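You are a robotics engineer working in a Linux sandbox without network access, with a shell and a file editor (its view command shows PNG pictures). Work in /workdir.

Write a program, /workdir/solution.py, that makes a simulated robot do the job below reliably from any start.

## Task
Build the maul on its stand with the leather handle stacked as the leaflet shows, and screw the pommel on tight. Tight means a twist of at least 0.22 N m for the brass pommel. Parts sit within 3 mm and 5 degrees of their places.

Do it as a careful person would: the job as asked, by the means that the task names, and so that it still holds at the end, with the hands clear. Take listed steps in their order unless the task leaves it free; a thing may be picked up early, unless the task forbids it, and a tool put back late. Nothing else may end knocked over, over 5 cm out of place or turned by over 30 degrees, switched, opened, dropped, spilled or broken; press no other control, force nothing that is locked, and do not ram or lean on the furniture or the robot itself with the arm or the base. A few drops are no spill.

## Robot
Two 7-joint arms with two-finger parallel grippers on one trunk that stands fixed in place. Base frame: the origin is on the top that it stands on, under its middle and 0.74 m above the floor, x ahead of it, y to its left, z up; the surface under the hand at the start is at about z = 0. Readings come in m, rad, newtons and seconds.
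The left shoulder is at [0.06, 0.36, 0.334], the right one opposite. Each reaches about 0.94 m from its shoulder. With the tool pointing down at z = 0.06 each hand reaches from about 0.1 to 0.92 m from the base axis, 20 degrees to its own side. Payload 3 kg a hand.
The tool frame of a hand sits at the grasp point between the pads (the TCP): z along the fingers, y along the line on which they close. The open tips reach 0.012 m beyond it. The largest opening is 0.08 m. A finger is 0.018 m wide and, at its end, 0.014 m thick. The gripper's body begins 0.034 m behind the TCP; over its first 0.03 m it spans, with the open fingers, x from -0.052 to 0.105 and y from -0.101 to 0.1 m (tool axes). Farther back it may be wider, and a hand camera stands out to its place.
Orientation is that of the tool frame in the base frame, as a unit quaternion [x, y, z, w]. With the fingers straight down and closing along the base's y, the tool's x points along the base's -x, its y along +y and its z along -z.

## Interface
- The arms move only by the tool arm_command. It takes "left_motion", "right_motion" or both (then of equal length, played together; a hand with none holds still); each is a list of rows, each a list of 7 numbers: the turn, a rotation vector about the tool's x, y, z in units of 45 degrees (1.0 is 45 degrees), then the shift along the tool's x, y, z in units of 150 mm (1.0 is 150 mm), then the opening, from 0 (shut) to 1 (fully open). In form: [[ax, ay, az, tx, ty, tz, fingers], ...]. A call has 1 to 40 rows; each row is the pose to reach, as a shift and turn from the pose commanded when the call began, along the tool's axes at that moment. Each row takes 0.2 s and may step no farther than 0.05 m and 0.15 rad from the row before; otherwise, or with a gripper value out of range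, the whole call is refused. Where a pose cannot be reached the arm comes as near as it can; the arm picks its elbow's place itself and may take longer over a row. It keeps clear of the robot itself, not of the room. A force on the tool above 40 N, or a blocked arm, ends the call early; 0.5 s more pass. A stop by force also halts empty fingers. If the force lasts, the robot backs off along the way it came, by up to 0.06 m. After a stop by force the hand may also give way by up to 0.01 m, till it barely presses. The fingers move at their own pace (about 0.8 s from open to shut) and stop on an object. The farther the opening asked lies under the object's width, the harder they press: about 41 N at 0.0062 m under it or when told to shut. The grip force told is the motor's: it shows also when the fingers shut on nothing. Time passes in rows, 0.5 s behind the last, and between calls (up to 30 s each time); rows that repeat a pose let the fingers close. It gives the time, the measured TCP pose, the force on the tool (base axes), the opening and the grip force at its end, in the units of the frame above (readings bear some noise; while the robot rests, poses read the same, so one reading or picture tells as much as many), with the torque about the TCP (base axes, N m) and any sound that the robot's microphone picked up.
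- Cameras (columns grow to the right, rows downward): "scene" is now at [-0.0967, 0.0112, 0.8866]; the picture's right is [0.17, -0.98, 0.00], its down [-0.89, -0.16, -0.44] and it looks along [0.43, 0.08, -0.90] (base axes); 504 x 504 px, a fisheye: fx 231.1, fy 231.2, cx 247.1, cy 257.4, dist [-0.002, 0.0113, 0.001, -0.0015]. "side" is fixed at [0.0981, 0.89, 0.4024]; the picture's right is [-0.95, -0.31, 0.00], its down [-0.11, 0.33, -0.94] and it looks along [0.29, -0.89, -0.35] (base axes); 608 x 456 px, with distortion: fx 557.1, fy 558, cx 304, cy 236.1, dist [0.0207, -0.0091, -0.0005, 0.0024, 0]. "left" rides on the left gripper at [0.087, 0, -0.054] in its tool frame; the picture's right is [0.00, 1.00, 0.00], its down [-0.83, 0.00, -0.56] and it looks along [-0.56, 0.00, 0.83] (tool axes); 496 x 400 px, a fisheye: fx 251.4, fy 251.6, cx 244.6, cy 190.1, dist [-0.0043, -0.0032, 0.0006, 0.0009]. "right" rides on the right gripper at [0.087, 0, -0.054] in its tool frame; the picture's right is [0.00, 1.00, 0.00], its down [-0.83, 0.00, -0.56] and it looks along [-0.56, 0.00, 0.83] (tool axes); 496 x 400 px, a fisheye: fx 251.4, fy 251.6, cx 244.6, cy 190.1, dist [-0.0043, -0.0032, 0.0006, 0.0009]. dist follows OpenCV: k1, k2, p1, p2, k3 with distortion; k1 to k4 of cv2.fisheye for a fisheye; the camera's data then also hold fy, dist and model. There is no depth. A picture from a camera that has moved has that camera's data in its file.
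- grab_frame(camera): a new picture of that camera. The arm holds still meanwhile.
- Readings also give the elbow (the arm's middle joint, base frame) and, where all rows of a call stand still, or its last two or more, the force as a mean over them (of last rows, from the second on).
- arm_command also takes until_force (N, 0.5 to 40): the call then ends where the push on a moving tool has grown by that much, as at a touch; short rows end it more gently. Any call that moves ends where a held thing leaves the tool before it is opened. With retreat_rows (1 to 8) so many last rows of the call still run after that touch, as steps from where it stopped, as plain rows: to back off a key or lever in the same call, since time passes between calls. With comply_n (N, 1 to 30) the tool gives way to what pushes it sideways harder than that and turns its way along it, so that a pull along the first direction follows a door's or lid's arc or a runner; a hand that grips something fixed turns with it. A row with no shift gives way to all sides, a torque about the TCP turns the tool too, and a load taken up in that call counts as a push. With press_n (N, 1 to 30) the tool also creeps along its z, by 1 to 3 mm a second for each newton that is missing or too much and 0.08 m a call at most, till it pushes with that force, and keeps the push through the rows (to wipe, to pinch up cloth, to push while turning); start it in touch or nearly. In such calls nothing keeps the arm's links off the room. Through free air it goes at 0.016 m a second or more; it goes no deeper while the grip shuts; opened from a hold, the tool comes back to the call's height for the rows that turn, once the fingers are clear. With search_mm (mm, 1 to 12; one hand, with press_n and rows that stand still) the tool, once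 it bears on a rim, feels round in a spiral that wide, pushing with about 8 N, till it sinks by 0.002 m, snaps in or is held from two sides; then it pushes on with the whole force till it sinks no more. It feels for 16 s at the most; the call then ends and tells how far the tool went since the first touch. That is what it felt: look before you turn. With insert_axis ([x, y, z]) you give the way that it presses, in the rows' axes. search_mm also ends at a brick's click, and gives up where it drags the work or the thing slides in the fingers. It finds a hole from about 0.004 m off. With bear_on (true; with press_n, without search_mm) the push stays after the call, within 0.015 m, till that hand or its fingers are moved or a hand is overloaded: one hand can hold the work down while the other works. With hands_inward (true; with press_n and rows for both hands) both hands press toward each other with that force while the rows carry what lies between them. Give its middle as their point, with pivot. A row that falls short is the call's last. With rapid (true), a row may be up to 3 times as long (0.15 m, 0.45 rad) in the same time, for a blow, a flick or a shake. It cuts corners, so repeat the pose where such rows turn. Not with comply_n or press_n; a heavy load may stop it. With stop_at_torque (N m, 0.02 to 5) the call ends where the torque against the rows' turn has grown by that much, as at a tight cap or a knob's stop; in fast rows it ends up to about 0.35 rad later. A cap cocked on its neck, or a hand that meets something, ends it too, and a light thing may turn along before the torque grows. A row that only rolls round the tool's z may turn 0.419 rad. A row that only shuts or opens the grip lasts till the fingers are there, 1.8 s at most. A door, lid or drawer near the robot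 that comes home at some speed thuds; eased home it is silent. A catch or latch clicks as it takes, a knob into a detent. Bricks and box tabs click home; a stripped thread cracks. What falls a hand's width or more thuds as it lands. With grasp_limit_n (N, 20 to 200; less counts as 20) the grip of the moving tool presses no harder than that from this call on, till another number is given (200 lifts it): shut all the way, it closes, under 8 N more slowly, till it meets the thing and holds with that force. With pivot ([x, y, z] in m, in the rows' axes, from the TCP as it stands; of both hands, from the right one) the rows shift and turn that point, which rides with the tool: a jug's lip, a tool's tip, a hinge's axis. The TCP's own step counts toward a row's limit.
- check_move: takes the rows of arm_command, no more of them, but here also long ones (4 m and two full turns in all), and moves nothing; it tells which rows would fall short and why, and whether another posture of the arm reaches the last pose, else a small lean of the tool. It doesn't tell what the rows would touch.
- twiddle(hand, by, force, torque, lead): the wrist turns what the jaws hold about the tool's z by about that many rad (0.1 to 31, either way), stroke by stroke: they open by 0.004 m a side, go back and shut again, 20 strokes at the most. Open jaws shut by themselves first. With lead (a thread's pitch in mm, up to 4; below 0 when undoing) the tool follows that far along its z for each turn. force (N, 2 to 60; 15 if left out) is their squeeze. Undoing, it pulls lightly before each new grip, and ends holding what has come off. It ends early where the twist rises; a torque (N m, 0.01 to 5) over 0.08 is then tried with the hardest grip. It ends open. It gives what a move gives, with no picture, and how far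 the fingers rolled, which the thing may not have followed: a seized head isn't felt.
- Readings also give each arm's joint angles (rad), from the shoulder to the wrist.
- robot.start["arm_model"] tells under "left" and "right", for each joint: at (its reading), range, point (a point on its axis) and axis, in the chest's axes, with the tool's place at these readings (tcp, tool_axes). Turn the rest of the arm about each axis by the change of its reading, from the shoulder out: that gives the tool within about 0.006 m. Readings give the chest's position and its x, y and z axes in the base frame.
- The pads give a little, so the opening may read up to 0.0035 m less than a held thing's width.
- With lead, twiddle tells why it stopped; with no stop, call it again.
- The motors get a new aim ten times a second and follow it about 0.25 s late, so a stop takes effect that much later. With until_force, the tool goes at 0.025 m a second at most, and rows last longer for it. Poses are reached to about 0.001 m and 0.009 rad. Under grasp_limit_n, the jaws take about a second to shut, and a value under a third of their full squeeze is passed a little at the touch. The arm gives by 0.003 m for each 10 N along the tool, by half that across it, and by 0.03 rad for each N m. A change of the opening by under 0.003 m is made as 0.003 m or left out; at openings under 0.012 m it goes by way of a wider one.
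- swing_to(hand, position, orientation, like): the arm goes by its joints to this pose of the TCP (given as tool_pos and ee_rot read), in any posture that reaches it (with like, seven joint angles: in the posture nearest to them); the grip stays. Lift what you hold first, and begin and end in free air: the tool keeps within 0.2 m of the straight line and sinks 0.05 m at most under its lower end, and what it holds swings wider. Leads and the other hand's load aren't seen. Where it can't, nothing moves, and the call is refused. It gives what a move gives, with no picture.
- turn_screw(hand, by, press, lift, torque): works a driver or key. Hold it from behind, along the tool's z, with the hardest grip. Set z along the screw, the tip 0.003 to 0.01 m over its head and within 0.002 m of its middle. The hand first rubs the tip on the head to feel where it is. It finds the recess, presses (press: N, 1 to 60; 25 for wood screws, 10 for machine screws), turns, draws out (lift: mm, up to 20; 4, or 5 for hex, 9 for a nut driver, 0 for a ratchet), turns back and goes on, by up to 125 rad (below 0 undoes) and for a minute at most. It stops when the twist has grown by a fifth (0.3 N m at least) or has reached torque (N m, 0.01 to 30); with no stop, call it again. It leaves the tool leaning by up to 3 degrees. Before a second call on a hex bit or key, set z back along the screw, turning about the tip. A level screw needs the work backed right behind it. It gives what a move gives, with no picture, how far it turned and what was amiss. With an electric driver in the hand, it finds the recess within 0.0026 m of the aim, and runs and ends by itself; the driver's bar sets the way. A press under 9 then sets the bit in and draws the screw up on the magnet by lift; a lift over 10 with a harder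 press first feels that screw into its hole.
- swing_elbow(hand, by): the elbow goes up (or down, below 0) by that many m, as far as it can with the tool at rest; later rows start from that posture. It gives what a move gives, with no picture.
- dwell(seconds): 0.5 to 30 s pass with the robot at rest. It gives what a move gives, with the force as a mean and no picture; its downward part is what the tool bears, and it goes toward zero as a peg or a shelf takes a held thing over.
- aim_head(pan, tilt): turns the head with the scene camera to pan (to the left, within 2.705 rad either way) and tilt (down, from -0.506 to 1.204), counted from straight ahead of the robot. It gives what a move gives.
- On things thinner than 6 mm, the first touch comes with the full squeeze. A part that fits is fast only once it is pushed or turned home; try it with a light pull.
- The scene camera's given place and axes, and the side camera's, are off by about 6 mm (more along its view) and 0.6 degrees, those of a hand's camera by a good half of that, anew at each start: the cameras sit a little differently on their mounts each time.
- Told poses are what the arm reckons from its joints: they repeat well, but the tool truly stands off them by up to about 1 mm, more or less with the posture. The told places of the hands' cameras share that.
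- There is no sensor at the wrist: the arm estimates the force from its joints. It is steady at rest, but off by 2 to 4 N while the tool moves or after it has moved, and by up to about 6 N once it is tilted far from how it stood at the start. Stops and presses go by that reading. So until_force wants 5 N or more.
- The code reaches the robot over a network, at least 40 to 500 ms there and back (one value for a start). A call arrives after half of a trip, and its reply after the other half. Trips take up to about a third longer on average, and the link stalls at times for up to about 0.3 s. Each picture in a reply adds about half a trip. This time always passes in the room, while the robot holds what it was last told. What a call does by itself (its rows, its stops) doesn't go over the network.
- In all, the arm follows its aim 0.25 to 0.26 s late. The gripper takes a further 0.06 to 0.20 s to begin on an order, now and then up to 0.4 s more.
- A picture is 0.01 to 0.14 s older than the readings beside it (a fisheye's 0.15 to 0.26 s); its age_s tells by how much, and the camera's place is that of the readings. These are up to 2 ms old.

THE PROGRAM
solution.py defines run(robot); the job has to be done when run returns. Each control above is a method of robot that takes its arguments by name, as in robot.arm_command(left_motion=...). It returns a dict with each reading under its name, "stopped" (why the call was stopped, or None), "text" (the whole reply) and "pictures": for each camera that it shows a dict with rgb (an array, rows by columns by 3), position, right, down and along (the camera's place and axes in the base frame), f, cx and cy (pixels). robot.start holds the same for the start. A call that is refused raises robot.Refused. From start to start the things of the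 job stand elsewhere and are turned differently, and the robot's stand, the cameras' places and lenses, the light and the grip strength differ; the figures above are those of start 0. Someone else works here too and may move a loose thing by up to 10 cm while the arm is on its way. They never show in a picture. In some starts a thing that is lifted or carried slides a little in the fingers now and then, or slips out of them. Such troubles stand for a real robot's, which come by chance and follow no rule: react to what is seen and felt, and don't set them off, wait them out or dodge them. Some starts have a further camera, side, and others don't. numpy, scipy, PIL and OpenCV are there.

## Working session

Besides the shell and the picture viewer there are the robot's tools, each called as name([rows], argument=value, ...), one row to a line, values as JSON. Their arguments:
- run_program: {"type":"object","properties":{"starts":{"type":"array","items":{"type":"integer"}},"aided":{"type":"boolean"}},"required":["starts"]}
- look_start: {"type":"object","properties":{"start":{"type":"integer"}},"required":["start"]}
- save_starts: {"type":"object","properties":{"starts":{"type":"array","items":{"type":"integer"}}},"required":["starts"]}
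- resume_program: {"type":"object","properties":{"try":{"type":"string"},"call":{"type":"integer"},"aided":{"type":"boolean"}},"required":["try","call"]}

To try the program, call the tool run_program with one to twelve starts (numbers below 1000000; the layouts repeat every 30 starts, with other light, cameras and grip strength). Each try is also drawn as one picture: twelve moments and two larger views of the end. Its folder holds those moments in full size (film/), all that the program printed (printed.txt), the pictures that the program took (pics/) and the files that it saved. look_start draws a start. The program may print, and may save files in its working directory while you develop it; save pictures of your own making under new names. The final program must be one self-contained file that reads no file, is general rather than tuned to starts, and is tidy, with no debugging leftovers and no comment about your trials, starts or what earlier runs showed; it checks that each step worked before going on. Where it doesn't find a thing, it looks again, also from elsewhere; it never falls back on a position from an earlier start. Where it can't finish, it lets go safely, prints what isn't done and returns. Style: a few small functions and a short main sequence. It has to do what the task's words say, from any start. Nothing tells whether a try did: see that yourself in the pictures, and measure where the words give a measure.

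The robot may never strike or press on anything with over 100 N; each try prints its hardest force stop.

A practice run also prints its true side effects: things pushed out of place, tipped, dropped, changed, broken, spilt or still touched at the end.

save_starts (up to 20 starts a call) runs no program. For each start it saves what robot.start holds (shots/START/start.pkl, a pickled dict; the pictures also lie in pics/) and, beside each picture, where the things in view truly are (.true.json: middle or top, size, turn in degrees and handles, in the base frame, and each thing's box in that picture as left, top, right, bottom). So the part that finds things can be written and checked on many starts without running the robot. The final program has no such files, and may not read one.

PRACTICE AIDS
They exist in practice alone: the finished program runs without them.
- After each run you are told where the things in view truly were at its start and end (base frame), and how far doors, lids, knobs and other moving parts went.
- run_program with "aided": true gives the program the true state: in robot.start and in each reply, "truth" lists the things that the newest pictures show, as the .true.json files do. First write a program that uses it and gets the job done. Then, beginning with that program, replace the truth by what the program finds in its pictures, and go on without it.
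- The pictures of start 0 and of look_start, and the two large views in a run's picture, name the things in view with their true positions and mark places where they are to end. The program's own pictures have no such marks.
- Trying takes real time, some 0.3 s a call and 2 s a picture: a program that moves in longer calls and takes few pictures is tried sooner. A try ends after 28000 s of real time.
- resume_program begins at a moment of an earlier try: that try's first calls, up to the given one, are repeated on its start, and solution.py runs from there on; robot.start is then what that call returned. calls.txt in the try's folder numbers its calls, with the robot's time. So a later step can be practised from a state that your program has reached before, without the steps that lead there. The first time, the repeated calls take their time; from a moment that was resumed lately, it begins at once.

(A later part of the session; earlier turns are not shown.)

run_program(starts=[198,194,200,183], aided=true)

```text
start 198: the program ran to its end; ended at 788 s after 501 calls; force stops 0; side effects: none; picture: runs/038_start198/film.png
truly, at the start (base frame, m): maul stand middle [0.311, 0.072, 0.013], turned -95.0 degrees; maul rod middle [0.365, 0.435, 0.113], turned -90.0 degrees; maul head middle [0.455, 0.416, 0.041], turned 23.0 degrees; brass bolster middle [0.365, 0.27, 0.015], turned -90.0 degrees; black leather disc middle [0.281, -0.28, 0.015], turned 171.0 degrees; turquoise leather spacer middle [0.26, 0.41, 0.02], turned -90.0 degrees; tan leather disc middle [0.376, -0.201, 0.015], turned -70.0 degrees; natural leather disc middle [0.26, 0.27, 0.015], turned -90.0 degrees; red leather spacer middle [0.26, -0.13, 0.02], turned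 -90.0 degrees; tan leather disc middle [0.215, 0.518, 0.013], turned -72.0 degrees; red leather spacer middle [0.33, -0.34, 0.02], turned -90.0 degrees; natural leather disc middle [0.411, -0.347, 0.015], turned -74.0 degrees; tan leather disc middle [0.214, -0.325, 0.013], turned 84.0 degrees; turquoise leather spacer middle [0.33, -0.27, 0.02], turned -90.0 degrees; black leather disc middle [0.329, 0.512, 0.015], turned 47.0 degrees; steel washer middle [0.26, -0.2, 0.019], turned -90.0 degrees
truly, at the end (base frame, m): maul stand middle [0.311, 0.072, 0.013], turned -95.0 degrees; maul rod middle [0.311, 0.072, 0.122], turned -92.0 degrees; maul head middle [0.311, 0.071, 0.062], turned -9.0 degrees; brass bolster middle [0.311, 0.072, 0.102], turned -163.0 degrees; black leather disc middle [0.311, 0.071, 0.114], turned 142.0 degrees; turquoise leather spacer middle [0.311, 0.072, 0.122], turned -92.0 degrees; tan leather disc middle [0.311, 0.071, 0.189], turned -17.0 degrees; natural leather disc middle [0.311, 0.071, 0.143], turned -154.0 degrees; red leather spacer middle [0.311, 0.071, 0.151], turned -136.0 degrees; tan leather disc middle [0.311, 0.071, 0.131], turned -109.0 degrees; red leather spacer middle [0.311, 0.071, 0.168], turned -62.0 degrees; natural leather disc middle [0.311, 0.071, 0.177], turned -2.0 degrees; tan leather disc middle [0.311, 0.071, 0.16], turned 31.0 degrees; turquoise leather spacer middle [0.311, 0.071, 0.197], turned -62.0 degrees; black leather disc middle [0.311, 0.071, 0.206], turned -14.0 degrees; steel washer middle [0.311, 0.071, 0.213], turned -122.0 degrees
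50 probe head list index out of range
68 laid tan disc [ 0.4703 -0.4184  0.035 ]
87 laid black disc [0.1401 0.1227 0.0348]
105 laid natural disc [ 0.1396 -0.1781  0.0345]
106 probe pommel list index out of range
499 The maul is built and its pommel is tight.
calls 501 real 1108 cpu 107

start 194: the program ran to its end; ended at 694 s after 360 calls; force stops 0; side effects: none; picture: runs/038_start194/film.png
truly, at the start (base frame, m): maul stand middle [0.312, 0.022, 0.013], turned 177.0 degrees; maul rod middle [0.363, 0.456, 0.113], turned -92.0 degrees; maul head middle [0.451, 0.416, 0.041], turned 139.0 degrees; brass bolster middle [0.373, 0.279, 0.015], turned 156.0 degrees; black leather disc middle [0.222, -0.276, 0.015], turned 19.0 degrees; turquoise leather spacer middle [0.257, 0.434, 0.02], turned -92.0 degrees; tan leather disc middle [0.422, -0.291, 0.015], turned -38.0 degrees; natural leather disc middle [0.365, 0.346, 0.015], turned 8.0 degrees; red leather spacer middle [0.26, -0.13, 0.02], turned -90.0 degrees; tan leather disc middle [0.284, 0.532, 0.015], turned 39.0 degrees; red leather spacer middle [0.33, -0.34, 0.02], turned -90.0 degrees; natural leather disc middle [0.362, -0.169, 0.015], turned -71.0 degrees; tan leather disc middle [0.119, -0.244, 0.006], turned -178.0 degrees; turquoise leather spacer middle [0.33, -0.27, 0.02], turned -90.0 degrees; black leather disc middle [0.397, 0.531, 0.015], turned -148.0 degrees; steel washer middle [0.26, -0.2, 0.019], turned -90.0 degrees
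truly, at the end (base frame, m): maul stand middle [0.312, 0.022, 0.013], turned 177.0 degrees; maul rod middle [0.312, 0.022, 0.122], turned 118.0 degrees; maul head middle [0.312, 0.022, 0.062], turned 138.0 degrees; brass bolster middle [0.312, 0.022, 0.103], turned -176.0 degrees; black leather disc middle [0.313, 0.022, 0.114], turned -16.0 degrees; turquoise leather spacer middle [0.312, 0.022, 0.122], turned -120.0 degrees; tan leather disc middle [0.126, -0.149, 0.017], turned 135.0 degrees; natural leather disc middle [0.312, 0.022, 0.143], turned -13.0 degrees; red leather spacer middle [0.312, 0.021, 0.151], turned -123.0 degrees; tan leather disc middle [0.312, 0.022, 0.131], turned -11.0 degrees; red leather spacer middle [0.33, -0.34, 0.02], turned -90.0 degrees; natural leather disc middle [0.077, 0.101, 0.006], turned 122.0 degrees; tan leather disc middle [0.119, -0.244, 0.006], turned -178.0 degrees; turquoise leather spacer middle [0.33, -0.27, 0.02], turned -90.0 degrees; black leather disc middle [0.136, 0.222, 0.017], turned -165.0 degrees; steel washer middle [0.26, -0.2, 0.019], turned -90.0 degrees
49 probe head list index out of range
67 laid tan disc [ 0.1399 -0.1481  0.0352]
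86 laid black disc [0.1396 0.2117 0.0345]
104 laid natural disc [0.1098 0.0921 0.0355]
105 probe pommel list index out of range
290 the right arm cannot get there; trying again
313 the right arm cannot get there; trying again
336 the right arm cannot get there; trying again
359 the right arm cannot get there
359 giving up. Not done: tan disc, red spacer, natural disc, tan disc, turquoise spacer, black disc, washer, pommel, tightening the pommel
calls 360 real 711 cpu 122

start 200: the program ran to its end; ended at 943 s after 557 calls; force stops 0; side effects: none; picture: runs/038_start200/film.png
truly, at the start (base frame, m): maul stand middle [0.306, 0.077, 0.013], turned -79.0 degrees; maul rod middle [0.356, 0.382, 0.113], turned 166.0 degrees; maul head middle [0.377, 0.527, 0.044], turned 1.0 degrees; brass bolster middle [0.442, 0.389, 0.012], turned -128.0 degrees; black leather disc middle [0.167, -0.152, 0.006], turned 84.0 degrees; turquoise leather spacer middle [0.256, 0.446, 0.02], turned -93.0 degrees; tan leather disc middle [0.274, -0.37, 0.015], turned -120.0 degrees; natural leather disc middle [0.443, 0.48, 0.013], turned -179.0 degrees; red leather spacer middle [0.26, -0.13, 0.02], turned -90.0 degrees; tan leather disc middle [0.409, 0.289, 0.015], turned 159.0 degrees; red leather spacer middle [0.33, -0.34, 0.02], turned -90.0 degrees; natural leather disc middle [0.382, -0.308, 0.015], turned -78.0 degrees; tan leather disc middle [0.113, -0.234, 0.006], turned 65.0 degrees; turquoise leather spacer middle [0.33, -0.27, 0.02], turned -90.0 degrees; black leather disc middle [0.265, 0.504, 0.015], turned 141.0 degrees; steel washer middle [0.26, -0.2, 0.019], turned -90.0 degrees
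truly, at the end (base frame, m): maul stand middle [0.306, 0.077, 0.013], turned -79.0 degrees; maul rod middle [0.306, 0.077, 0.122], turned 105.0 degrees; maul head middle [0.306, 0.077, 0.062], turned 41.0 degrees; brass bolster middle [0.306, 0.077, 0.102], turned -161.0 degrees; black leather disc middle [0.306, 0.077, 0.206], turned 22.0 degrees; turquoise leather spacer middle [0.306, 0.077, 0.122], turned 178.0 degrees; tan leather disc middle [0.306, 0.077, 0.16], turned -107.0 degrees; natural leather disc middle [0.306, 0.077, 0.177], turned 163.0 degrees; red leather spacer middle [0.307, 0.077, 0.151], turned -124.0 degrees; tan leather disc middle [0.306, 0.077, 0.189], turned -173.0 degrees; red leather spacer middle [0.306, 0.077, 0.168], turned -63.0 degrees; natural leather disc middle [0.307, 0.077, 0.143], turned 95.0 degrees; tan leather disc middle [0.306, 0.077, 0.131], turned -14.0 degrees; turquoise leather spacer middle [0.306, 0.077, 0.197], turned -62.0 degrees; black leather disc middle [0.306, 0.077, 0.114], turned 52.0 degrees; steel washer middle [0.306, 0.077, 0.213], turned -91.0 degrees
65 laid head [0.1703 0.0618 0.0366]
83 laid tan disc [0.2298 0.212  0.0356]
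84 probe black disc list index out of range
102 laid natural disc [ 0.29   -0.4484  0.0352]
120 laid pommel [ 0.44   -0.4484  0.0344]
182 the head or the stand is not where it should be; trying again
554 The maul is built and its pommel is tight.
calls 557 real 1262 cpu 124

start 183: the program ran to its end; ended at 1079 s after 618 calls; force stops 0; side effects: none; picture: runs/038_start183/film.png
truly, at the start (base frame, m): maul stand middle [0.297, -0.068, 0.013], turned 85.0 degrees; maul rod middle [0.581, 0.258, 0.014], turned 177.0 degrees; maul head middle [0.373, 0.165, 0.044], turned -2.0 degrees; brass bolster middle [0.353, 0.414, 0.015], turned 64.0 degrees; black leather disc middle [0.149, -0.199, 0.006], turned -14.0 degrees; turquoise leather spacer middle [0.26, 0.31, 0.02], turned -90.0 degrees; tan leather disc middle [0.439, -0.328, 0.015], turned -175.0 degrees; natural leather disc middle [0.254, 0.414, 0.015], turned -7.0 degrees; red leather spacer middle [0.26, -0.23, 0.02], turned -90.0 degrees; tan leather disc middle [0.439, 0.327, 0.015], turned -69.0 degrees; red leather spacer middle [0.33, -0.44, 0.02], turned -90.0 degrees; natural leather disc middle [0.412, -0.251, 0.015], turned -141.0 degrees; tan leather disc middle [0.235, -0.37, 0.015], turned -61.0 degrees; turquoise leather spacer middle [0.33, -0.37, 0.02], turned -90.0 degrees; black leather disc middle [0.279, 0.359, 0.015], turned 3.0 degrees; steel washer middle [0.26, -0.3, 0.019], turned -90.0 degrees
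truly, at the end (base frame, m): maul stand middle [0.297, -0.068, 0.013], turned 85.0 degrees; maul rod middle [0.297, -0.068, 0.122], turned -152.0 degrees; maul head middle [0.297, -0.068, 0.062], turned -78.0 degrees; brass bolster middle [0.297, -0.068, 0.102], turned 92.0 degrees; black leather disc middle [0.297, -0.068, 0.114], turned -30.0 degrees; turquoise leather spacer middle [0.297, -0.068, 0.197], turned -151.0 degrees; tan leather disc middle [0.296, -0.068, 0.189], turned -56.0 degrees; natural leather disc middle [0.297, -0.068, 0.143], turned 6.0 degrees; red leather spacer middle [0.296, -0.068, 0.151], turned -63.0 degrees; tan leather disc middle [0.296, -0.068, 0.16], turned -117.0 degrees; red leather spacer middle [0.297, -0.068, 0.168], turned -18.0 degrees; natural leather disc middle [0.296, -0.068, 0.177], turned -152.0 degrees; tan leather disc middle [0.297, -0.068, 0.131], turned -45.0 degrees; turquoise leather spacer middle [0.297, -0.068, 0.122], turned -60.0 degrees; black leather disc middle [0.296, -0.068, 0.206], turned 2.0 degrees; steel washer middle [0.297, -0.068, 0.213], turned -91.0 degrees
64 laid head [0.1399 0.142  0.0356]
82 laid tan disc [ 0.11   -0.1274  0.0351]
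83 probe black disc list index out of range
101 laid natural disc [ 0.5001 -0.5184  0.0346]
119 laid pommel [ 0.4097 -0.008   0.035 ]
199 the head or the stand is not where it should be; trying again
473 the turquoise spacer slipped out of the fingers; trying again
616 The maul is built and its pommel is tight.
calls 618 real 1378 cpu 133
```

```bash
cd /workdir && ls && wc -l src/*.py
```

```text
__pycache__
aid.py
base.py
build.py
cal.py
caltest.py
chk.py
cm.py
ctx.sh
d17.py
data.py
dev.py
devtail.py
dry.py
dry2.py
e1.py
e_tmp.py
ed.py
edg.py
feat.py
feat2.py
final_034.py
final_036.py
geo.py
hm.py
hol.py
hol2.py
kin.py
lg.sh
load.py
mc.py
meas.py
mont.py
mounts.pkl
pics
pm.py
probe.py
probe2.py
probe3.py
q1.py
q2.py
q3.py
q4.py
q5.py
q6.py
q7.py
rb.py
rb2.py
rec.py
refus.py
refus2.py
replay.py
rodfam.py
rodwhy.py
runs
seen.py
shots
solution.py
src
src_bak_031
src_bak_035
src_bak_036
st.py
st2.py
start0
stock.py
t.py
t2.py
t3.py
t4.py
t5.py
tq.py
tqs.py
v
   65 src/a_head.py
   56 src/b_view.py
  308 src/c_arm.py
   53 src/d_room.py
  104 src/e_fit.py
  226 src/f_find.py
  138 src/g_shop.py
  208 src/h_hold.py
  152 src/i_build.py
   51 src/z_main.py
 1361 total
```

```bash
cd /workdir && cat src/a_head.py src/b_view.py src/c_arm.py src/d_room.py
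```

```text
"""Build the maul on its stand as the leaflet shows, and screw the pommel on tight."""
from copy import copy
from dataclasses import dataclass, field, replace
from functools import partial
from itertools import permutations, product

import cv2
import numpy as np
from scipy.spatial.transform import Rotation

UP = np.array([0.0, 0.0, 1.0])
RANDOM = np.random.default_rng(0)


class Trouble(Exception):
    """A step did not work out."""


class Blocked(Trouble):
    """An arm cannot go this way."""


def turn(axis, angle):
    """Rotation matrices about x, y or z (0, 1, 2)."""
    c, s = np.cos(angle), np.sin(angle)
    i, j = (axis + 1) % 3, (axis + 2) % 3
    R = np.zeros(np.shape(angle) + (3, 3))
    R[..., axis, axis], R[..., i, i], R[..., j, j], R[..., j, i], R[..., i, j] = 1, c, c, s, -s
    return R


def tool(yaw, lean=0.0):
    """Fingers down, the camera looking toward yaw; lean swings the fingers back under the camera."""
    return turn(2, yaw) @ turn(1, np.pi + np.asarray(lean))


def wrap(angle, period=2 * np.pi):
    return (angle + period / 2) % period - period / 2


def norm(v):
    return np.linalg.norm(v, axis=-1)


def unit(v):
    return v / (norm(v)[..., None] + 1e-12)


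def apply(R, v):
    return np.einsum('...ij,...j->...i', R, v)


def angle_between(A, B):
    return np.arccos((((A * B).sum((-1, -2)) - 1) / 2).clip(-1, 1))


def pairs(a, b):
    """All pairs of the entries of a and b, as two arrays."""
    i, j = np.indices((len(a), len(b))).reshape(2, -1)
    return np.asarray(a)[i], np.asarray(b)[j]


def balls(a, b, count, radius):
    """A row of balls (x, y, z, radius) from a to b."""
    return np.c_[np.linspace(a, b, count), np.full(count, radius)]


# ---------------------------------------------------------------- pictures

class View:
    """A fisheye picture, with the balls (x, y, z, radius) that hide parts of the scene in it."""

    def __init__(self, picture, screens=np.zeros((0, 4))):
        self.picture, self.screens, self.p, self.mat = picture, screens, np.array(picture['position']), None
        self.R = Rotation.from_matrix(np.array([picture['right'], picture['down'], picture['along']]).T).as_matrix()
        self.fine = cv2.GaussianBlur(cv2.resize(picture['rgb'].astype(np.float32), None, fx=3, fy=3, interpolation=cv2.INTER_CUBIC), None, 1.8)

    def mounted(self, mount):
        """The same picture, its camera shifted and turned in the camera's own axes."""
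        view = copy(self)
        view.p, view.R = self.p + self.R @ mount[:3], self.R @ Rotation.from_rotvec(mount[3:]).as_matrix()
        return view

    def behind(self, screens):
        view = copy(self)
        view.screens = np.r_[self.screens, screens]
        return view

    def project(self, points):
        c, d = self.picture, (points - self.p) @ self.R
        radius = np.hypot(d[..., 0], d[..., 1]) + 1e-12
        angle = np.arctan2(radius, d[..., 2])
        scale = angle * np.polyval([*c['dist'][::-1], 1], angle.clip(0, 1.4) ** 2) / radius
        return d[..., :2] * scale[..., None] * (c['f'], c['fy']) + (c['cx'], c['cy'])

    def shows(self, points):
        """Whether points fall in the picture, clear of its dark corners, of the gripper's body and of the screens."""
        (u, v), (height, width, _) = np.moveaxis(self.project(points), -1, 0), self.picture['rgb'].shape
        seen = np.hypot(u - self.picture['cx'], v - self.picture['cy']) < 0.97 * self.picture['f']
        seen &= (abs(u - width / 2) < width / 2 - 3) & (v > 3) & (v < 0.85 * height)
        rays, ranges = unit(points - self.p), norm(points - self.p)
        for *centre, radius in self.screens:
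            depth = rays @ (centre - self.p)
            seen &= (depth < 0) | (depth > ranges) | (norm(centre - self.p) ** 2 - depth ** 2 > radius ** 2)
        return seen

    def sample(self, pixels):
        """Colours at pixels."""
        flat = (3 * pixels + 1).astype(np.float32).reshape(-1, 2)
        grid = np.zeros((len(flat) // 512 + 1, 512, 2), np.float32)
        grid.reshape(-1, 2)[:len(flat)] = flat
        found = cv2.remap(self.fine, grid, None, cv2.INTER_LINEAR, borderMode=cv2.BORDER_REPLICATE)
        return found.reshape(-1, 3)[:len(flat)].reshape(*pixels.shape[:-1], 3)

    def colours(self, points):
        return self.sample(self.project(points))


def plane(xs, ys, z):
    """A level grid of points, x along its rows."""
    return np.stack([*np.meshgrid(xs, ys, indexing='ij'), np.full((len(xs), len(ys)), z)], -1)


# ---------------------------------------------------------------- arms

UPPER, FORE, ELBOW, WRIST, HAND = 0.316, 0.384, 0.0825, 0.088, 0.207
LINKS = [(0, balls((0, -.07, 0), (0, .07, 0), 3, .062)),
         (1, balls((0, 0, .08), (0, 0, .24), 3, .065)),
         (3, np.r_[balls((0, -.055, 0), (0, .055, 0), 2, .064), balls((-ELBOW, 0, .07), (-ELBOW, 0, .17), 3, .06)]),
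         (4, np.r_[balls((0, .07, -.15), (0, .075, 0), 4, .045), balls((0, 0, 0), (0, .03, 0), 2, .055)])]
GRIPPER = np.r_[balls((0, 0, -.24), (0, 0, -.125), 4, .05),
                balls((0, -.075, -.075), (0, .075, -.075), 5, .033),
                balls((0, -.085, -.052), (0, .085, -.052), 9, .02),
                balls((-.046, -.007, -.05), (-.046, .007, -.05), 2, .008),
                [[.087, 0, -.056, .02], [.055, 0, -.07, .012], [-.032, 0, -.056, .013]]]
TRUNK = [(x, y, radius, top) for y in (-.36, .36) for x, radius, top in
         ((.06, .078, .04), (.06, .066, .11), (.06, .06, .34), (-.02, .095, .11))] + [(-.04, 0, .05, 1.0)]
# The rack's posts, its upper shelves and its contents, as boxes from the bench's far left corner.
RACK = np.array([[(-.48, .018, -1), (-.435, 1, 2)], [(-.07, .018, -1), (0, 1, 2)], [(-.48, .018, .21), (0, 1, 2)], [(-.48, .1, -1), (0, 1, 2)]])
CAMERA, SIGHT = np.array([0.087, 0, -0.054]), np.array([-0.42, 0, 0.907])
YAWS, HEADROOM = np.radians(np.arange(-180, 180, 15)), 0.06
EASY = np.array([0.0, -0.1, 0.0, 2.1, 0.0, 1.1, 0.0])


def fingers(opening):
    """The two fingers as balls in the tool frame."""
    one = np.array([[-.004, .007, .005, .007], [.004, .007, .005, .007], [0, .011, -.007, .01], [0, .016, -.022, .012]])
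    one[:, 1] += opening / 2
    return np.r_[one, one * (1, -1, 1, 1)]


def placed(shape, p, R):
    """Balls given in the frame (p, R), in the base frame."""
    centres = p[..., None, :] + shape[:, :3] @ np.swapaxes(R, -1, -2)
    return np.concatenate([centres, np.broadcast_to(shape[:, 3:], centres.shape[:-1] + (1,))], -1)


def post_gap(body, posts):
    """Least distance from balls to upright cylinders (x, y, radius, top)."""
    posts = np.reshape(posts, (-1, 4))
    side = norm(body[..., None, :2] - posts[:, :2]) - posts[:, 2]
    over = body[..., None, 2] - posts[:, 3]
    gap = np.hypot(side.clip(0), over.clip(0)) + np.maximum(side, over).clip(None, 0) - body[..., None, 3]
    return gap.min((-1, -2), initial=1.0)


def lowest(body):
    return (body[..., 2] - body[..., 3]).min(-1)


def ball_gap(a, b):
    return (norm(a[..., :, None, :3] - b[..., None, :, :3]) - a[..., :, None, 3] - b[..., None, :, 3]).min((-1, -2))


@dataclass
class Room:
    """The bench's edges (walls behind and to the right, a rack to the left) and the leaflet's foot."""
    far: float
    right: float
    left: float
    leaflet: np.ndarray
    leaflet_yaw: float

    def gap(self, body):
        x, y, z, r = np.moveaxis(body, -1, 0)
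        deep, wide, _ = np.moveaxis((body[..., :3] - self.leaflet) @ turn(2, self.leaflet_yaw), -1, 0)
        sheet = np.maximum(0.43 * z - 0.9 * deep, z - 0.285)
        sheet = np.hypot(sheet.clip(0), (abs(wide) - 0.215).clip(0))
        corner = body[..., :3] - (self.far, self.left, 0)
        rack = [norm(np.maximum(low - corner, corner - high).clip(0)) for low, high in RACK]
        return (np.minimum.reduce([self.far - x, y - self.right, sheet, *rack]) - r).min(-1)

    def holds(self, points, margin=0.015):
        """Whether points lie over the open bench."""
        spots = points[..., None, [0, 1, 2, 2]] * (1, 1, 0, 0)
        edge = np.minimum(points[..., 0] + 0.04, self.left - points[..., 1])
        return np.minimum.reduce([self.gap(spots), post_gap(spots, TRUNK), edge]) > margin

    def hides(self, eye, points):
        """Whether the leaflet stands between an eye and the points."""
        eye, points = [(v - self.leaflet) @ turn(2, self.leaflet_yaw) for v in (eye, points)]
        near, far = eye @ (-0.9, 0, 0.43), points @ (-0.9, 0, 0.43)
        crossing = eye + (points - eye) * (near / (near - far))[..., None]
        return (near * far < 0) & (abs(crossing[..., 1]) < 0.215) & (crossing[..., 2] < 0.285)

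    def grid(self, z, middle=(0, 0), reach=1.0):
        """Points over the bench at a height, within reach of a middle."""
        low, high = np.maximum(np.subtract(middle, reach), (-0.04, self.right)), np.minimum(np.add(middle, reach), (self.far, self.left))
        return plane(np.arange(low[0], high[0], CELL), np.arange(low[1], high[1], CELL), z)


class Arm:
    """One arm: its readings, its kinematics and its moves."""

    def __init__(self, shop, side):
        model = shop.readings['arm_model'][side]
        self.shop, self.side = shop, side
        self.shoulder = np.add(model['point'][0], shop.readings['chest position'])
        self.limits = np.array(model['range']).T
        self.sign = np.where(np.arange(7) % 2, 1.0, np.sign(model['axis'][0][2]))
        self.opening, self.held, self.mount = 0.08, None, np.zeros(6)
        postures = self.postures(self.shoulder * (1, 0.9, 1) + (0.37, 0, 0.09), tool(0.0, 0.3))
        self.rest = postures[np.nanargmin(norm(postures - EASY))]

    p = property(lambda self: np.array(self.read('tool_pos')))
    R = property(lambda self: Rotation.from_quat(self.read('ee_rot')).as_matrix())
    q = property(lambda self: np.array(self.read('joint angles')))
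    load = property(lambda self: self.held.balls() if self.held else np.zeros((0, 4)))
    other = property(lambda self: self.shop.left if self.side == 'right' else self.shop.right)

    def read(self, name):
        return self.shop.readings[f'{self.side}_{name}']

    def frames(self, q):
        """Place and axes of each link; the last is the tool."""
        steps = [(0, 0, 0), (0, 0, 0), (0, 0, UPPER), (ELBOW, 0, 0), (-ELBOW, 0, FORE), (0, 0, 0), (-WRIST, 0, HAND)]
        p, R, out = self.shoulder, np.eye(3), []
        for k, step in enumerate(steps):
            p, R = p + R @ np.array(step, float), R @ turn(1 if k % 2 else 2, q[..., k] * self.sign[k])
            out.append((np.broadcast_to(p, R.shape[:-1]), R))
        return out

    def body(self, q, hand=None):
        """The arm and its load as balls; the left arm is the mirror image of the right one."""
        frames = self.frames(q)
        hand = np.r_[fingers(self.read('width')), self.load] if hand is None else hand
        shapes = [(k, shape * (1, self.sign[0], 1, 1)) for k, shape in LINKS] + [(6, np.r_[GRIPPER, hand])]
        return np.concatenate([placed(shape, *frames[k]) for k, shape in shapes], -2)

    def postures(self, p, R):
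        """Joint angles for each tool pose, over a sweep of the last joint; NaN where there are none."""
        u7 = np.linspace(*self.limits[:, 6], 48) * self.sign[6]
        R6 = R[..., None, :, :] @ turn(2, -u7)
        v = apply(np.swapaxes(R6, -1, -2), (p - self.shoulder)[..., None, :]) - (-WRIST, 0, HAND)
        a, b = np.hypot(UPPER, ELBOW), np.hypot(FORE, ELBOW)
        with np.errstate(invalid='ignore'):
            u4 = np.arccos((norm(v) ** 2 - a * a - b * b) / (2 * a * b)) + np.arcsin(ELBOW / a) + np.arcsin(ELBOW / b)
            v4 = turn(1, -u4) @ np.array([ELBOW, 0, UPPER]) + (-ELBOW, 0, FORE)
            bend = np.arccos(v4[..., 2] / np.hypot(v[..., 0], v[..., 2]))
        out = []
        for wrist in (1, -1):
            u6 = wrap(wrist * bend - np.arctan2(v[..., 0], v[..., 2]) - 1.3) + 1.3
            w = apply(turn(1, u6), v)
            u5 = wrap(np.arctan2(0, v4[..., 0]) - np.arctan2(w[..., 1], w[..., 0]))
            M = R6 @ turn(1, -u6) @ turn(2, -u5) @ turn(1, -u4)
            for s in (1, -1):
                u1, u3 = np.arctan2(s * M[..., 1, 2], s * M[..., 0, 2]), np.arctan2(s * M[..., 2, 1], -s * M[..., 2, 0])
                u2 = s * np.arccos(M[..., 2, 2].clip(-1, 1))
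                out.append(np.stack([u1, u2, u3, u4, u5, u6, u7 + 0 * u1], -1) * self.sign)
        q = np.concatenate(out, -2)
        q[~((self.slack(q) > 0.04) & (abs(q[..., 4]) < 2.2) & (q[..., 3] > 0.55))] = np.nan
        return q

    def follow(self, q, p, R, steps=8):
        """The postures that a straight move from q to a pose goes through: the joints turn as little as they can."""
        path = []
        for left in range(steps, 0, -1):
            places, axes = (np.stack(part, q.ndim - 1) for part in zip(*self.frames(q)))
            spin = apply(axes, np.eye(3)[2 - np.arange(7) % 2]) * self.sign[:, None]
            slope = np.concatenate([np.cross(spin, places[..., -1:, :] - places), spin], -1)
            error = [p - places[..., -1, :], Rotation.from_matrix(R @ np.swapaxes(axes[..., -1, :, :], -1, -2)).as_rotvec()]
            q = q + apply(slope, apply(np.linalg.inv(np.swapaxes(slope, -1, -2) @ slope + 1e-6 * np.eye(6)), np.concatenate(error, -1))) / left
            path.append(q := q.clip(*self.limits))

    def slack(self, q):
        return np.minimum(q - self.limits[0], self.limits[1] - q).min(-1)

    def clearance(self, q, posts, other, hand=None):
        """Room to spare (m) from the furniture, the robot itself and the given things."""
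        body = self.body(q, hand)
        return np.minimum.reduce([
            self.shop.room.gap(body[..., 3:, :]) - 0.012,
            lowest(body),
            post_gap(body[..., 6:, :], TRUNK) - 0.039,
            ball_gap(body[..., :6, :], body[..., 11:, :]) - 0.025,
            ball_gap(body[..., 3:, :], self.other.body(other)) - 0.02,
            post_gap(body[..., 6:, :], posts) - 0.004])

    def choose(self, p, R, shifts=(), posts=None, hand=None, cost=0.0, least=-0.005, straight=False):
        """Rank tool poses by how well the arm takes them up and goes on to the shifted ones: (cost, index, posture)."""
        posts = self.shop.posts() if posts is None else posts
        q = self.follow(np.tile(self.q, (len(R), 1)), p, R)[-1, :, None] if straight else self.postures(p, R)
        index, sweep = np.nonzero(~np.isnan(q).any(-1))
        q, stops = [q[index, sweep]], np.array([(p + shift)[index] for shift in [0.0, *shifts]])
        for stop in stops[1:]:
            q.append(self.follow(q[-1], stop, R[index], 4)[-1])
        q = np.array(q)
        good = ((self.slack(q) > 0.03) & (norm(self.frames(q)[-1][0] - stops) < 0.002)).all(0)
        q, index = q[:, good], index[good]
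        cost = (np.broadcast_to(cost, len(R))[index] + (q[0] - EASY) ** 2 @ (.1, .1, .25, .05, .25, .1, .06)
                + 6 * (0.3 - np.minimum(self.slack(q), q[..., 5]).min(0)).clip(0) + 0.1 * abs(q[0] - self.q).max(-1)
                + 10 * (abs(q - q[0]).max((0, -1)) - 0.5).clip(0) + self.shop.unrest * RANDOM.random(len(R))[index])
        ranked, order = [], np.argsort(cost)
        for batch in np.array_split(order, len(order) // 150 + 1):
            if len(batch) == 0 or len(ranked) > 20 and cost[batch[0]] > sorted(c for c, _, _ in ranked)[10]:
                break
            spare = self.clearance(q[:, batch], posts, self.other.rest, hand).min(0)
            ranked += [(cost[k] + 60 * max(0.02 - s, 0) + 1000 * max(-s, 0), index[k], q[0, k]) for k, s in zip(batch, spare) if s > least]
        return sorted(ranked, key=lambda choice: choice[0])

    def passable(self, a, b, posts, margin):
        """Whether the straight swing between two postures is clear, stays near the tool's line and does not dip."""
        path = np.linspace(a, b, int(abs(a - b).max() / 0.03) + 3)
        tcp, low = self.frames(path)[-1][0], lowest(self.body(path))
        if norm(tcp - np.linspace(tcp[0], tcp[-1], len(tcp))).max() > 0.15 or low.min() < min(low[0], low[-1], HEADROOM) - 0.008:
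            return False
        spare = self.clearance(path, posts, self.other.q)
        wanted = [min(spare[end], 0.004) - 0.002 + 10 * margin * norm(tcp - tcp[end]) for end in (0, -1)]
        return (spare >= np.min(wanted, 0).clip(None, margin)).all() and tcp[:, 2].min() > min(tcp[0, 2], tcp[-1, 2]) - 0.03

    def route(self, goal, margin):
        """Postures to swing through to the goal, by two trees that grow toward each other; none if there is no way."""
        start, posts = self.q, self.shop.posts()

        def free(a, b):
            return self.passable(a, b, posts, margin)

        def shortened(way):
            ahead = next((k for k in range(len(way) - 1, 1, -1) if free(way[0], way[k])), 1)
            return way[:1] + shortened(way[ahead:]) if len(way) > 2 else way
        if free(start, goal):
            return [goal]
        aims = start + RANDOM.beta(0.7, 0.7, (600, 1)) * (goal - start)
        aims += RANDOM.random((600, 1)) ** 2 * (self.rest - aims) + RANDOM.normal(0, np.linspace(0.15, 1.2, 600)[:, None], aims.shape)
        trees, ways = ([[start]], [[goal]]), []
        for k, aim in enumerate(aims.clip(self.limits[0] + 0.05, self.limits[1] - 0.05)):
            near = min(trees[k % 2], key=lambda branch: norm(branch[-1] - aim))
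            node = near[-1] + unit(aim - near[-1]) * min(norm(aim - near[-1]), RANDOM.uniform(0.3, 1.2))
            if len(ways) < 6 and lowest(self.body(node)) > HEADROOM and self.clearance(node, posts, self.other.q) > margin and free(near[-1], node):
                trees[k % 2].append(near + [node])
                meeting = min(trees[1 - k % 2], key=lambda branch: norm(branch[-1] - node))
                if free(node, meeting[-1]):
                    ways.append(shortened(meeting + [node] + near[::-1] if k % 2 else near + [node] + meeting[::-1]))
        return min(ways, key=lambda way: (norm(np.diff(way, axis=0)) + 0.3).sum(), default=[])[1:]

    def swing_straight(self, q):
        """One swing to a posture, or two shorter ones if that is refused."""
        p, R = self.frames(q)[-1]
        try:
            self.shop.call('swing_to', hand=self.side, position=p.tolist(), like=q.tolist(),
                           orientation=Rotation.from_matrix(R).as_quat().tolist())
        except Blocked:
            if abs(q - self.q).max() < 0.35:
                raise
            self.swing_straight((self.q + q) / 2)
            self.swing_straight(q)
        if norm(self.body(self.q) - self.body(q))[3:].max() > 0.06:
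            raise Blocked(f'the {self.side} arm stopped on its way')

    def swing(self, goal):
        if norm(self.body(self.q) - self.body(goal)).max() < 0.01:
            return
        way = self.route(goal, 0.016) or self.route(goal, 0.008) or self.route(goal, 0.002)
        if not way:
            raise Blocked(f'no free way for the {self.side} arm')
        for q in way:
            self.swing_straight(q)

    def take_up(self, choices):
        """Swing to the first of the ranked choices that can be reached, and let the arm settle; gives its index."""
        self.other.swing(self.other.rest)
        for _, index, q in choices[:1] + choices[3:30:9]:
            try:
                self.swing(q)
                self.shop.call('dwell', seconds=0.5)
                return index
            except Blocked as trouble:
                print(trouble)
        raise Trouble(f'the {self.side} arm cannot get there')

    def move(self, p, R=None, step=0.025, **options):
        """Straight toward a pose nearby, as far as the arm stays off the furniture; tells whether the tool got there."""
        R = self.R if R is None else R
        gaps = self.shop.room.gap(self.body(np.r_[[self.q], self.follow(self.q, p, R)], GRIPPER)[:, 3:])
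        share = np.cumprod(gaps[1:] > min(gaps[0] - 0.001, 0.005)).mean()
        shift, spin = share * self.R.T @ (p - self.p), share * Rotation.from_matrix(self.R.T @ R).as_rotvec()
        count = int(np.clip(np.ceil(max(norm(shift) / step, norm(spin) / 0.12)), 1, 39))
        parts = [*np.arange(1, count + 1) / count, 1.0]
        rows = [np.r_[k * spin / (np.pi / 4), k * shift / 0.15, self.opening / 0.08].tolist() for k in parts]
        NOTE('guard', share, gaps) if share < 1 else None
        self.shop.call('arm_command', **{f'{self.side}_motion': rows}, **options)
        return norm(self.p - p) < 0.003 and angle_between(self.R, R) < 0.05

    def reach(self, p, R=None, **options):
        if not self.move(p, R, **options):
            raise Trouble(f'the {self.side} hand fell short')

    def grip(self, opening):
        """Open or shut the fingers; gives the opening they come to."""
        self.opening, self.held = opening, None
        self.shop.call('arm_command', **{f'{self.side}_motion': [[0.0] * 6 + [opening / 0.08]]})
        return self.read('width')

    def look(self):
        hand = placed(fingers(self.read('width') + 0.002) * (1, 1, 1, 1.2), self.p, self.R)
        picture = self.shop.robot.grab_frame(camera=self.side)['pictures'][self.side]
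        view = View(picture, np.r_[hand, self.body(self.q)[:6], self.other.body(self.other.q)]).mounted(self.mount)
        bench = self.shop.room.grid(0.0)[::5, ::5]
        view.mat = mat_colour(view.colours(bench[view.behind(placed(self.load, self.p, self.R)).shows(bench)]))
        return view

    def look_at(self, point, distance, wish=None):
        """Bring the camera to that distance from a point, near a wished yaw and lean, and take a picture."""
        yaws, leans = pairs(YAWS, (-0.15, 0.0, 0.25, 0.5, 0.75) if wish else (0.25, 0.45, 0.65))
        cost = 4 * wrap(yaws - wish[0]) ** 2 + 12 * (leans - wish[1]) ** 2 if wish else 0.0
        R = tool(yaws, leans)
        self.take_up(self.choose(point - R @ (CAMERA + distance * SIGHT), R, cost=cost))
        return self.look()


def hue(rgb):
    """Red over green and blue over green, in logs: the same in light and shade."""
    log = np.log(rgb.clip(0) + 4)
    return log[..., ::2] - log[..., 1:2]


def mat_colour(rgb):
    """The colour of the bench's green mat among the given colours."""
    rgb = rgb.reshape(-1, 3)
    greenness = -hue(rgb).max(-1) - 0.5 * hue(rgb).sum(-1)
    return np.median(rgb[greenness > np.percentile(greenness, 92) - 0.12], 0)


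def trace_room(views):
    """The bench's edges and the leaflet's foot, from pictures that show the whole mat between them."""
    grid = plane(np.arange(0.0, 0.95, 0.004), np.arange(-0.95, 0.95, 0.004), 0.0)
    weights = np.array([view.shows(grid) / norm(view.p - grid) ** 4 for view in views])[..., None]
    green = views[0].mat
    rgb = green * (weights * [view.colours(grid) / view.mat for view in views]).sum(0) / (weights.sum(0) + 1e-6)
    tint = hue(rgb) - hue(green)
    mat = cv2.morphologyEx((norm(tint) < 0.13).astype(np.uint8), cv2.MORPH_OPEN, np.ones((5, 5)))
    xs, ys = grid[mat.sum(1) > 30, 0, 0], grid[0, mat.sum(0) > 20, 1]
    if len(xs) < 100 or len(ys) < 200:
        raise Trouble('the bench is not in view')
    paper = (rgb[..., 2] > 1.3 * green[2]) & (tint[..., 0] > 0.13) & (tint[..., 1] > -0.12)
    return Room(xs.max(), ys.min(), ys.max(), *find_leaflet(grid, paper.astype(np.float32) - mat))


def find_room(robot):
    """A first idea of the room from the head's camera; the head is turned till it sees the bench."""
    view = View(robot.start['pictures']['scene'])
    for pan in (0.0, 0.3, -0.3):
        view.mat = mat_colour(view.colours(plane(np.arange(0.0, 0.7, 0.004), np.arange(-0.55, 0.55, 0.004), 0.0)))
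        try:
            return trace_room([view])
        except Trouble:
            robot.aim_head(pan=pan, tilt=1.1)
            view = View(robot.grab_frame(camera='scene')['pictures']['scene'])
    raise Trouble('the bench is not in view')


def find_leaflet(grid, paper):
    """The middle and the yaw of the straight edge where the mat gives way to paper."""
    best = (-1.0,)
    for yaw in np.radians(np.arange(-24, 25, 2)):
        spun = (grid - (0.5, 0, 0)) @ turn(2, -yaw) + (0.5, 0, 0)
        cells = ((spun - grid[0, 0]) / 0.004)[..., 1::-1].astype(np.float32)
        strip = cv2.blur(cv2.remap(paper, cells, None, cv2.INTER_LINEAR), (105, 3))
        foot = (np.roll(strip, -2, 0) - np.roll(strip, 2, 0)) * (abs(grid[..., 0] - 0.5) < 0.16) * (abs(grid[..., 1]) < 0.4)
        best = max(best, (foot.max(), yaw, *spun.reshape(-1, 3)[foot.argmax()]))
    return np.array(best[2:]), best[1]
```

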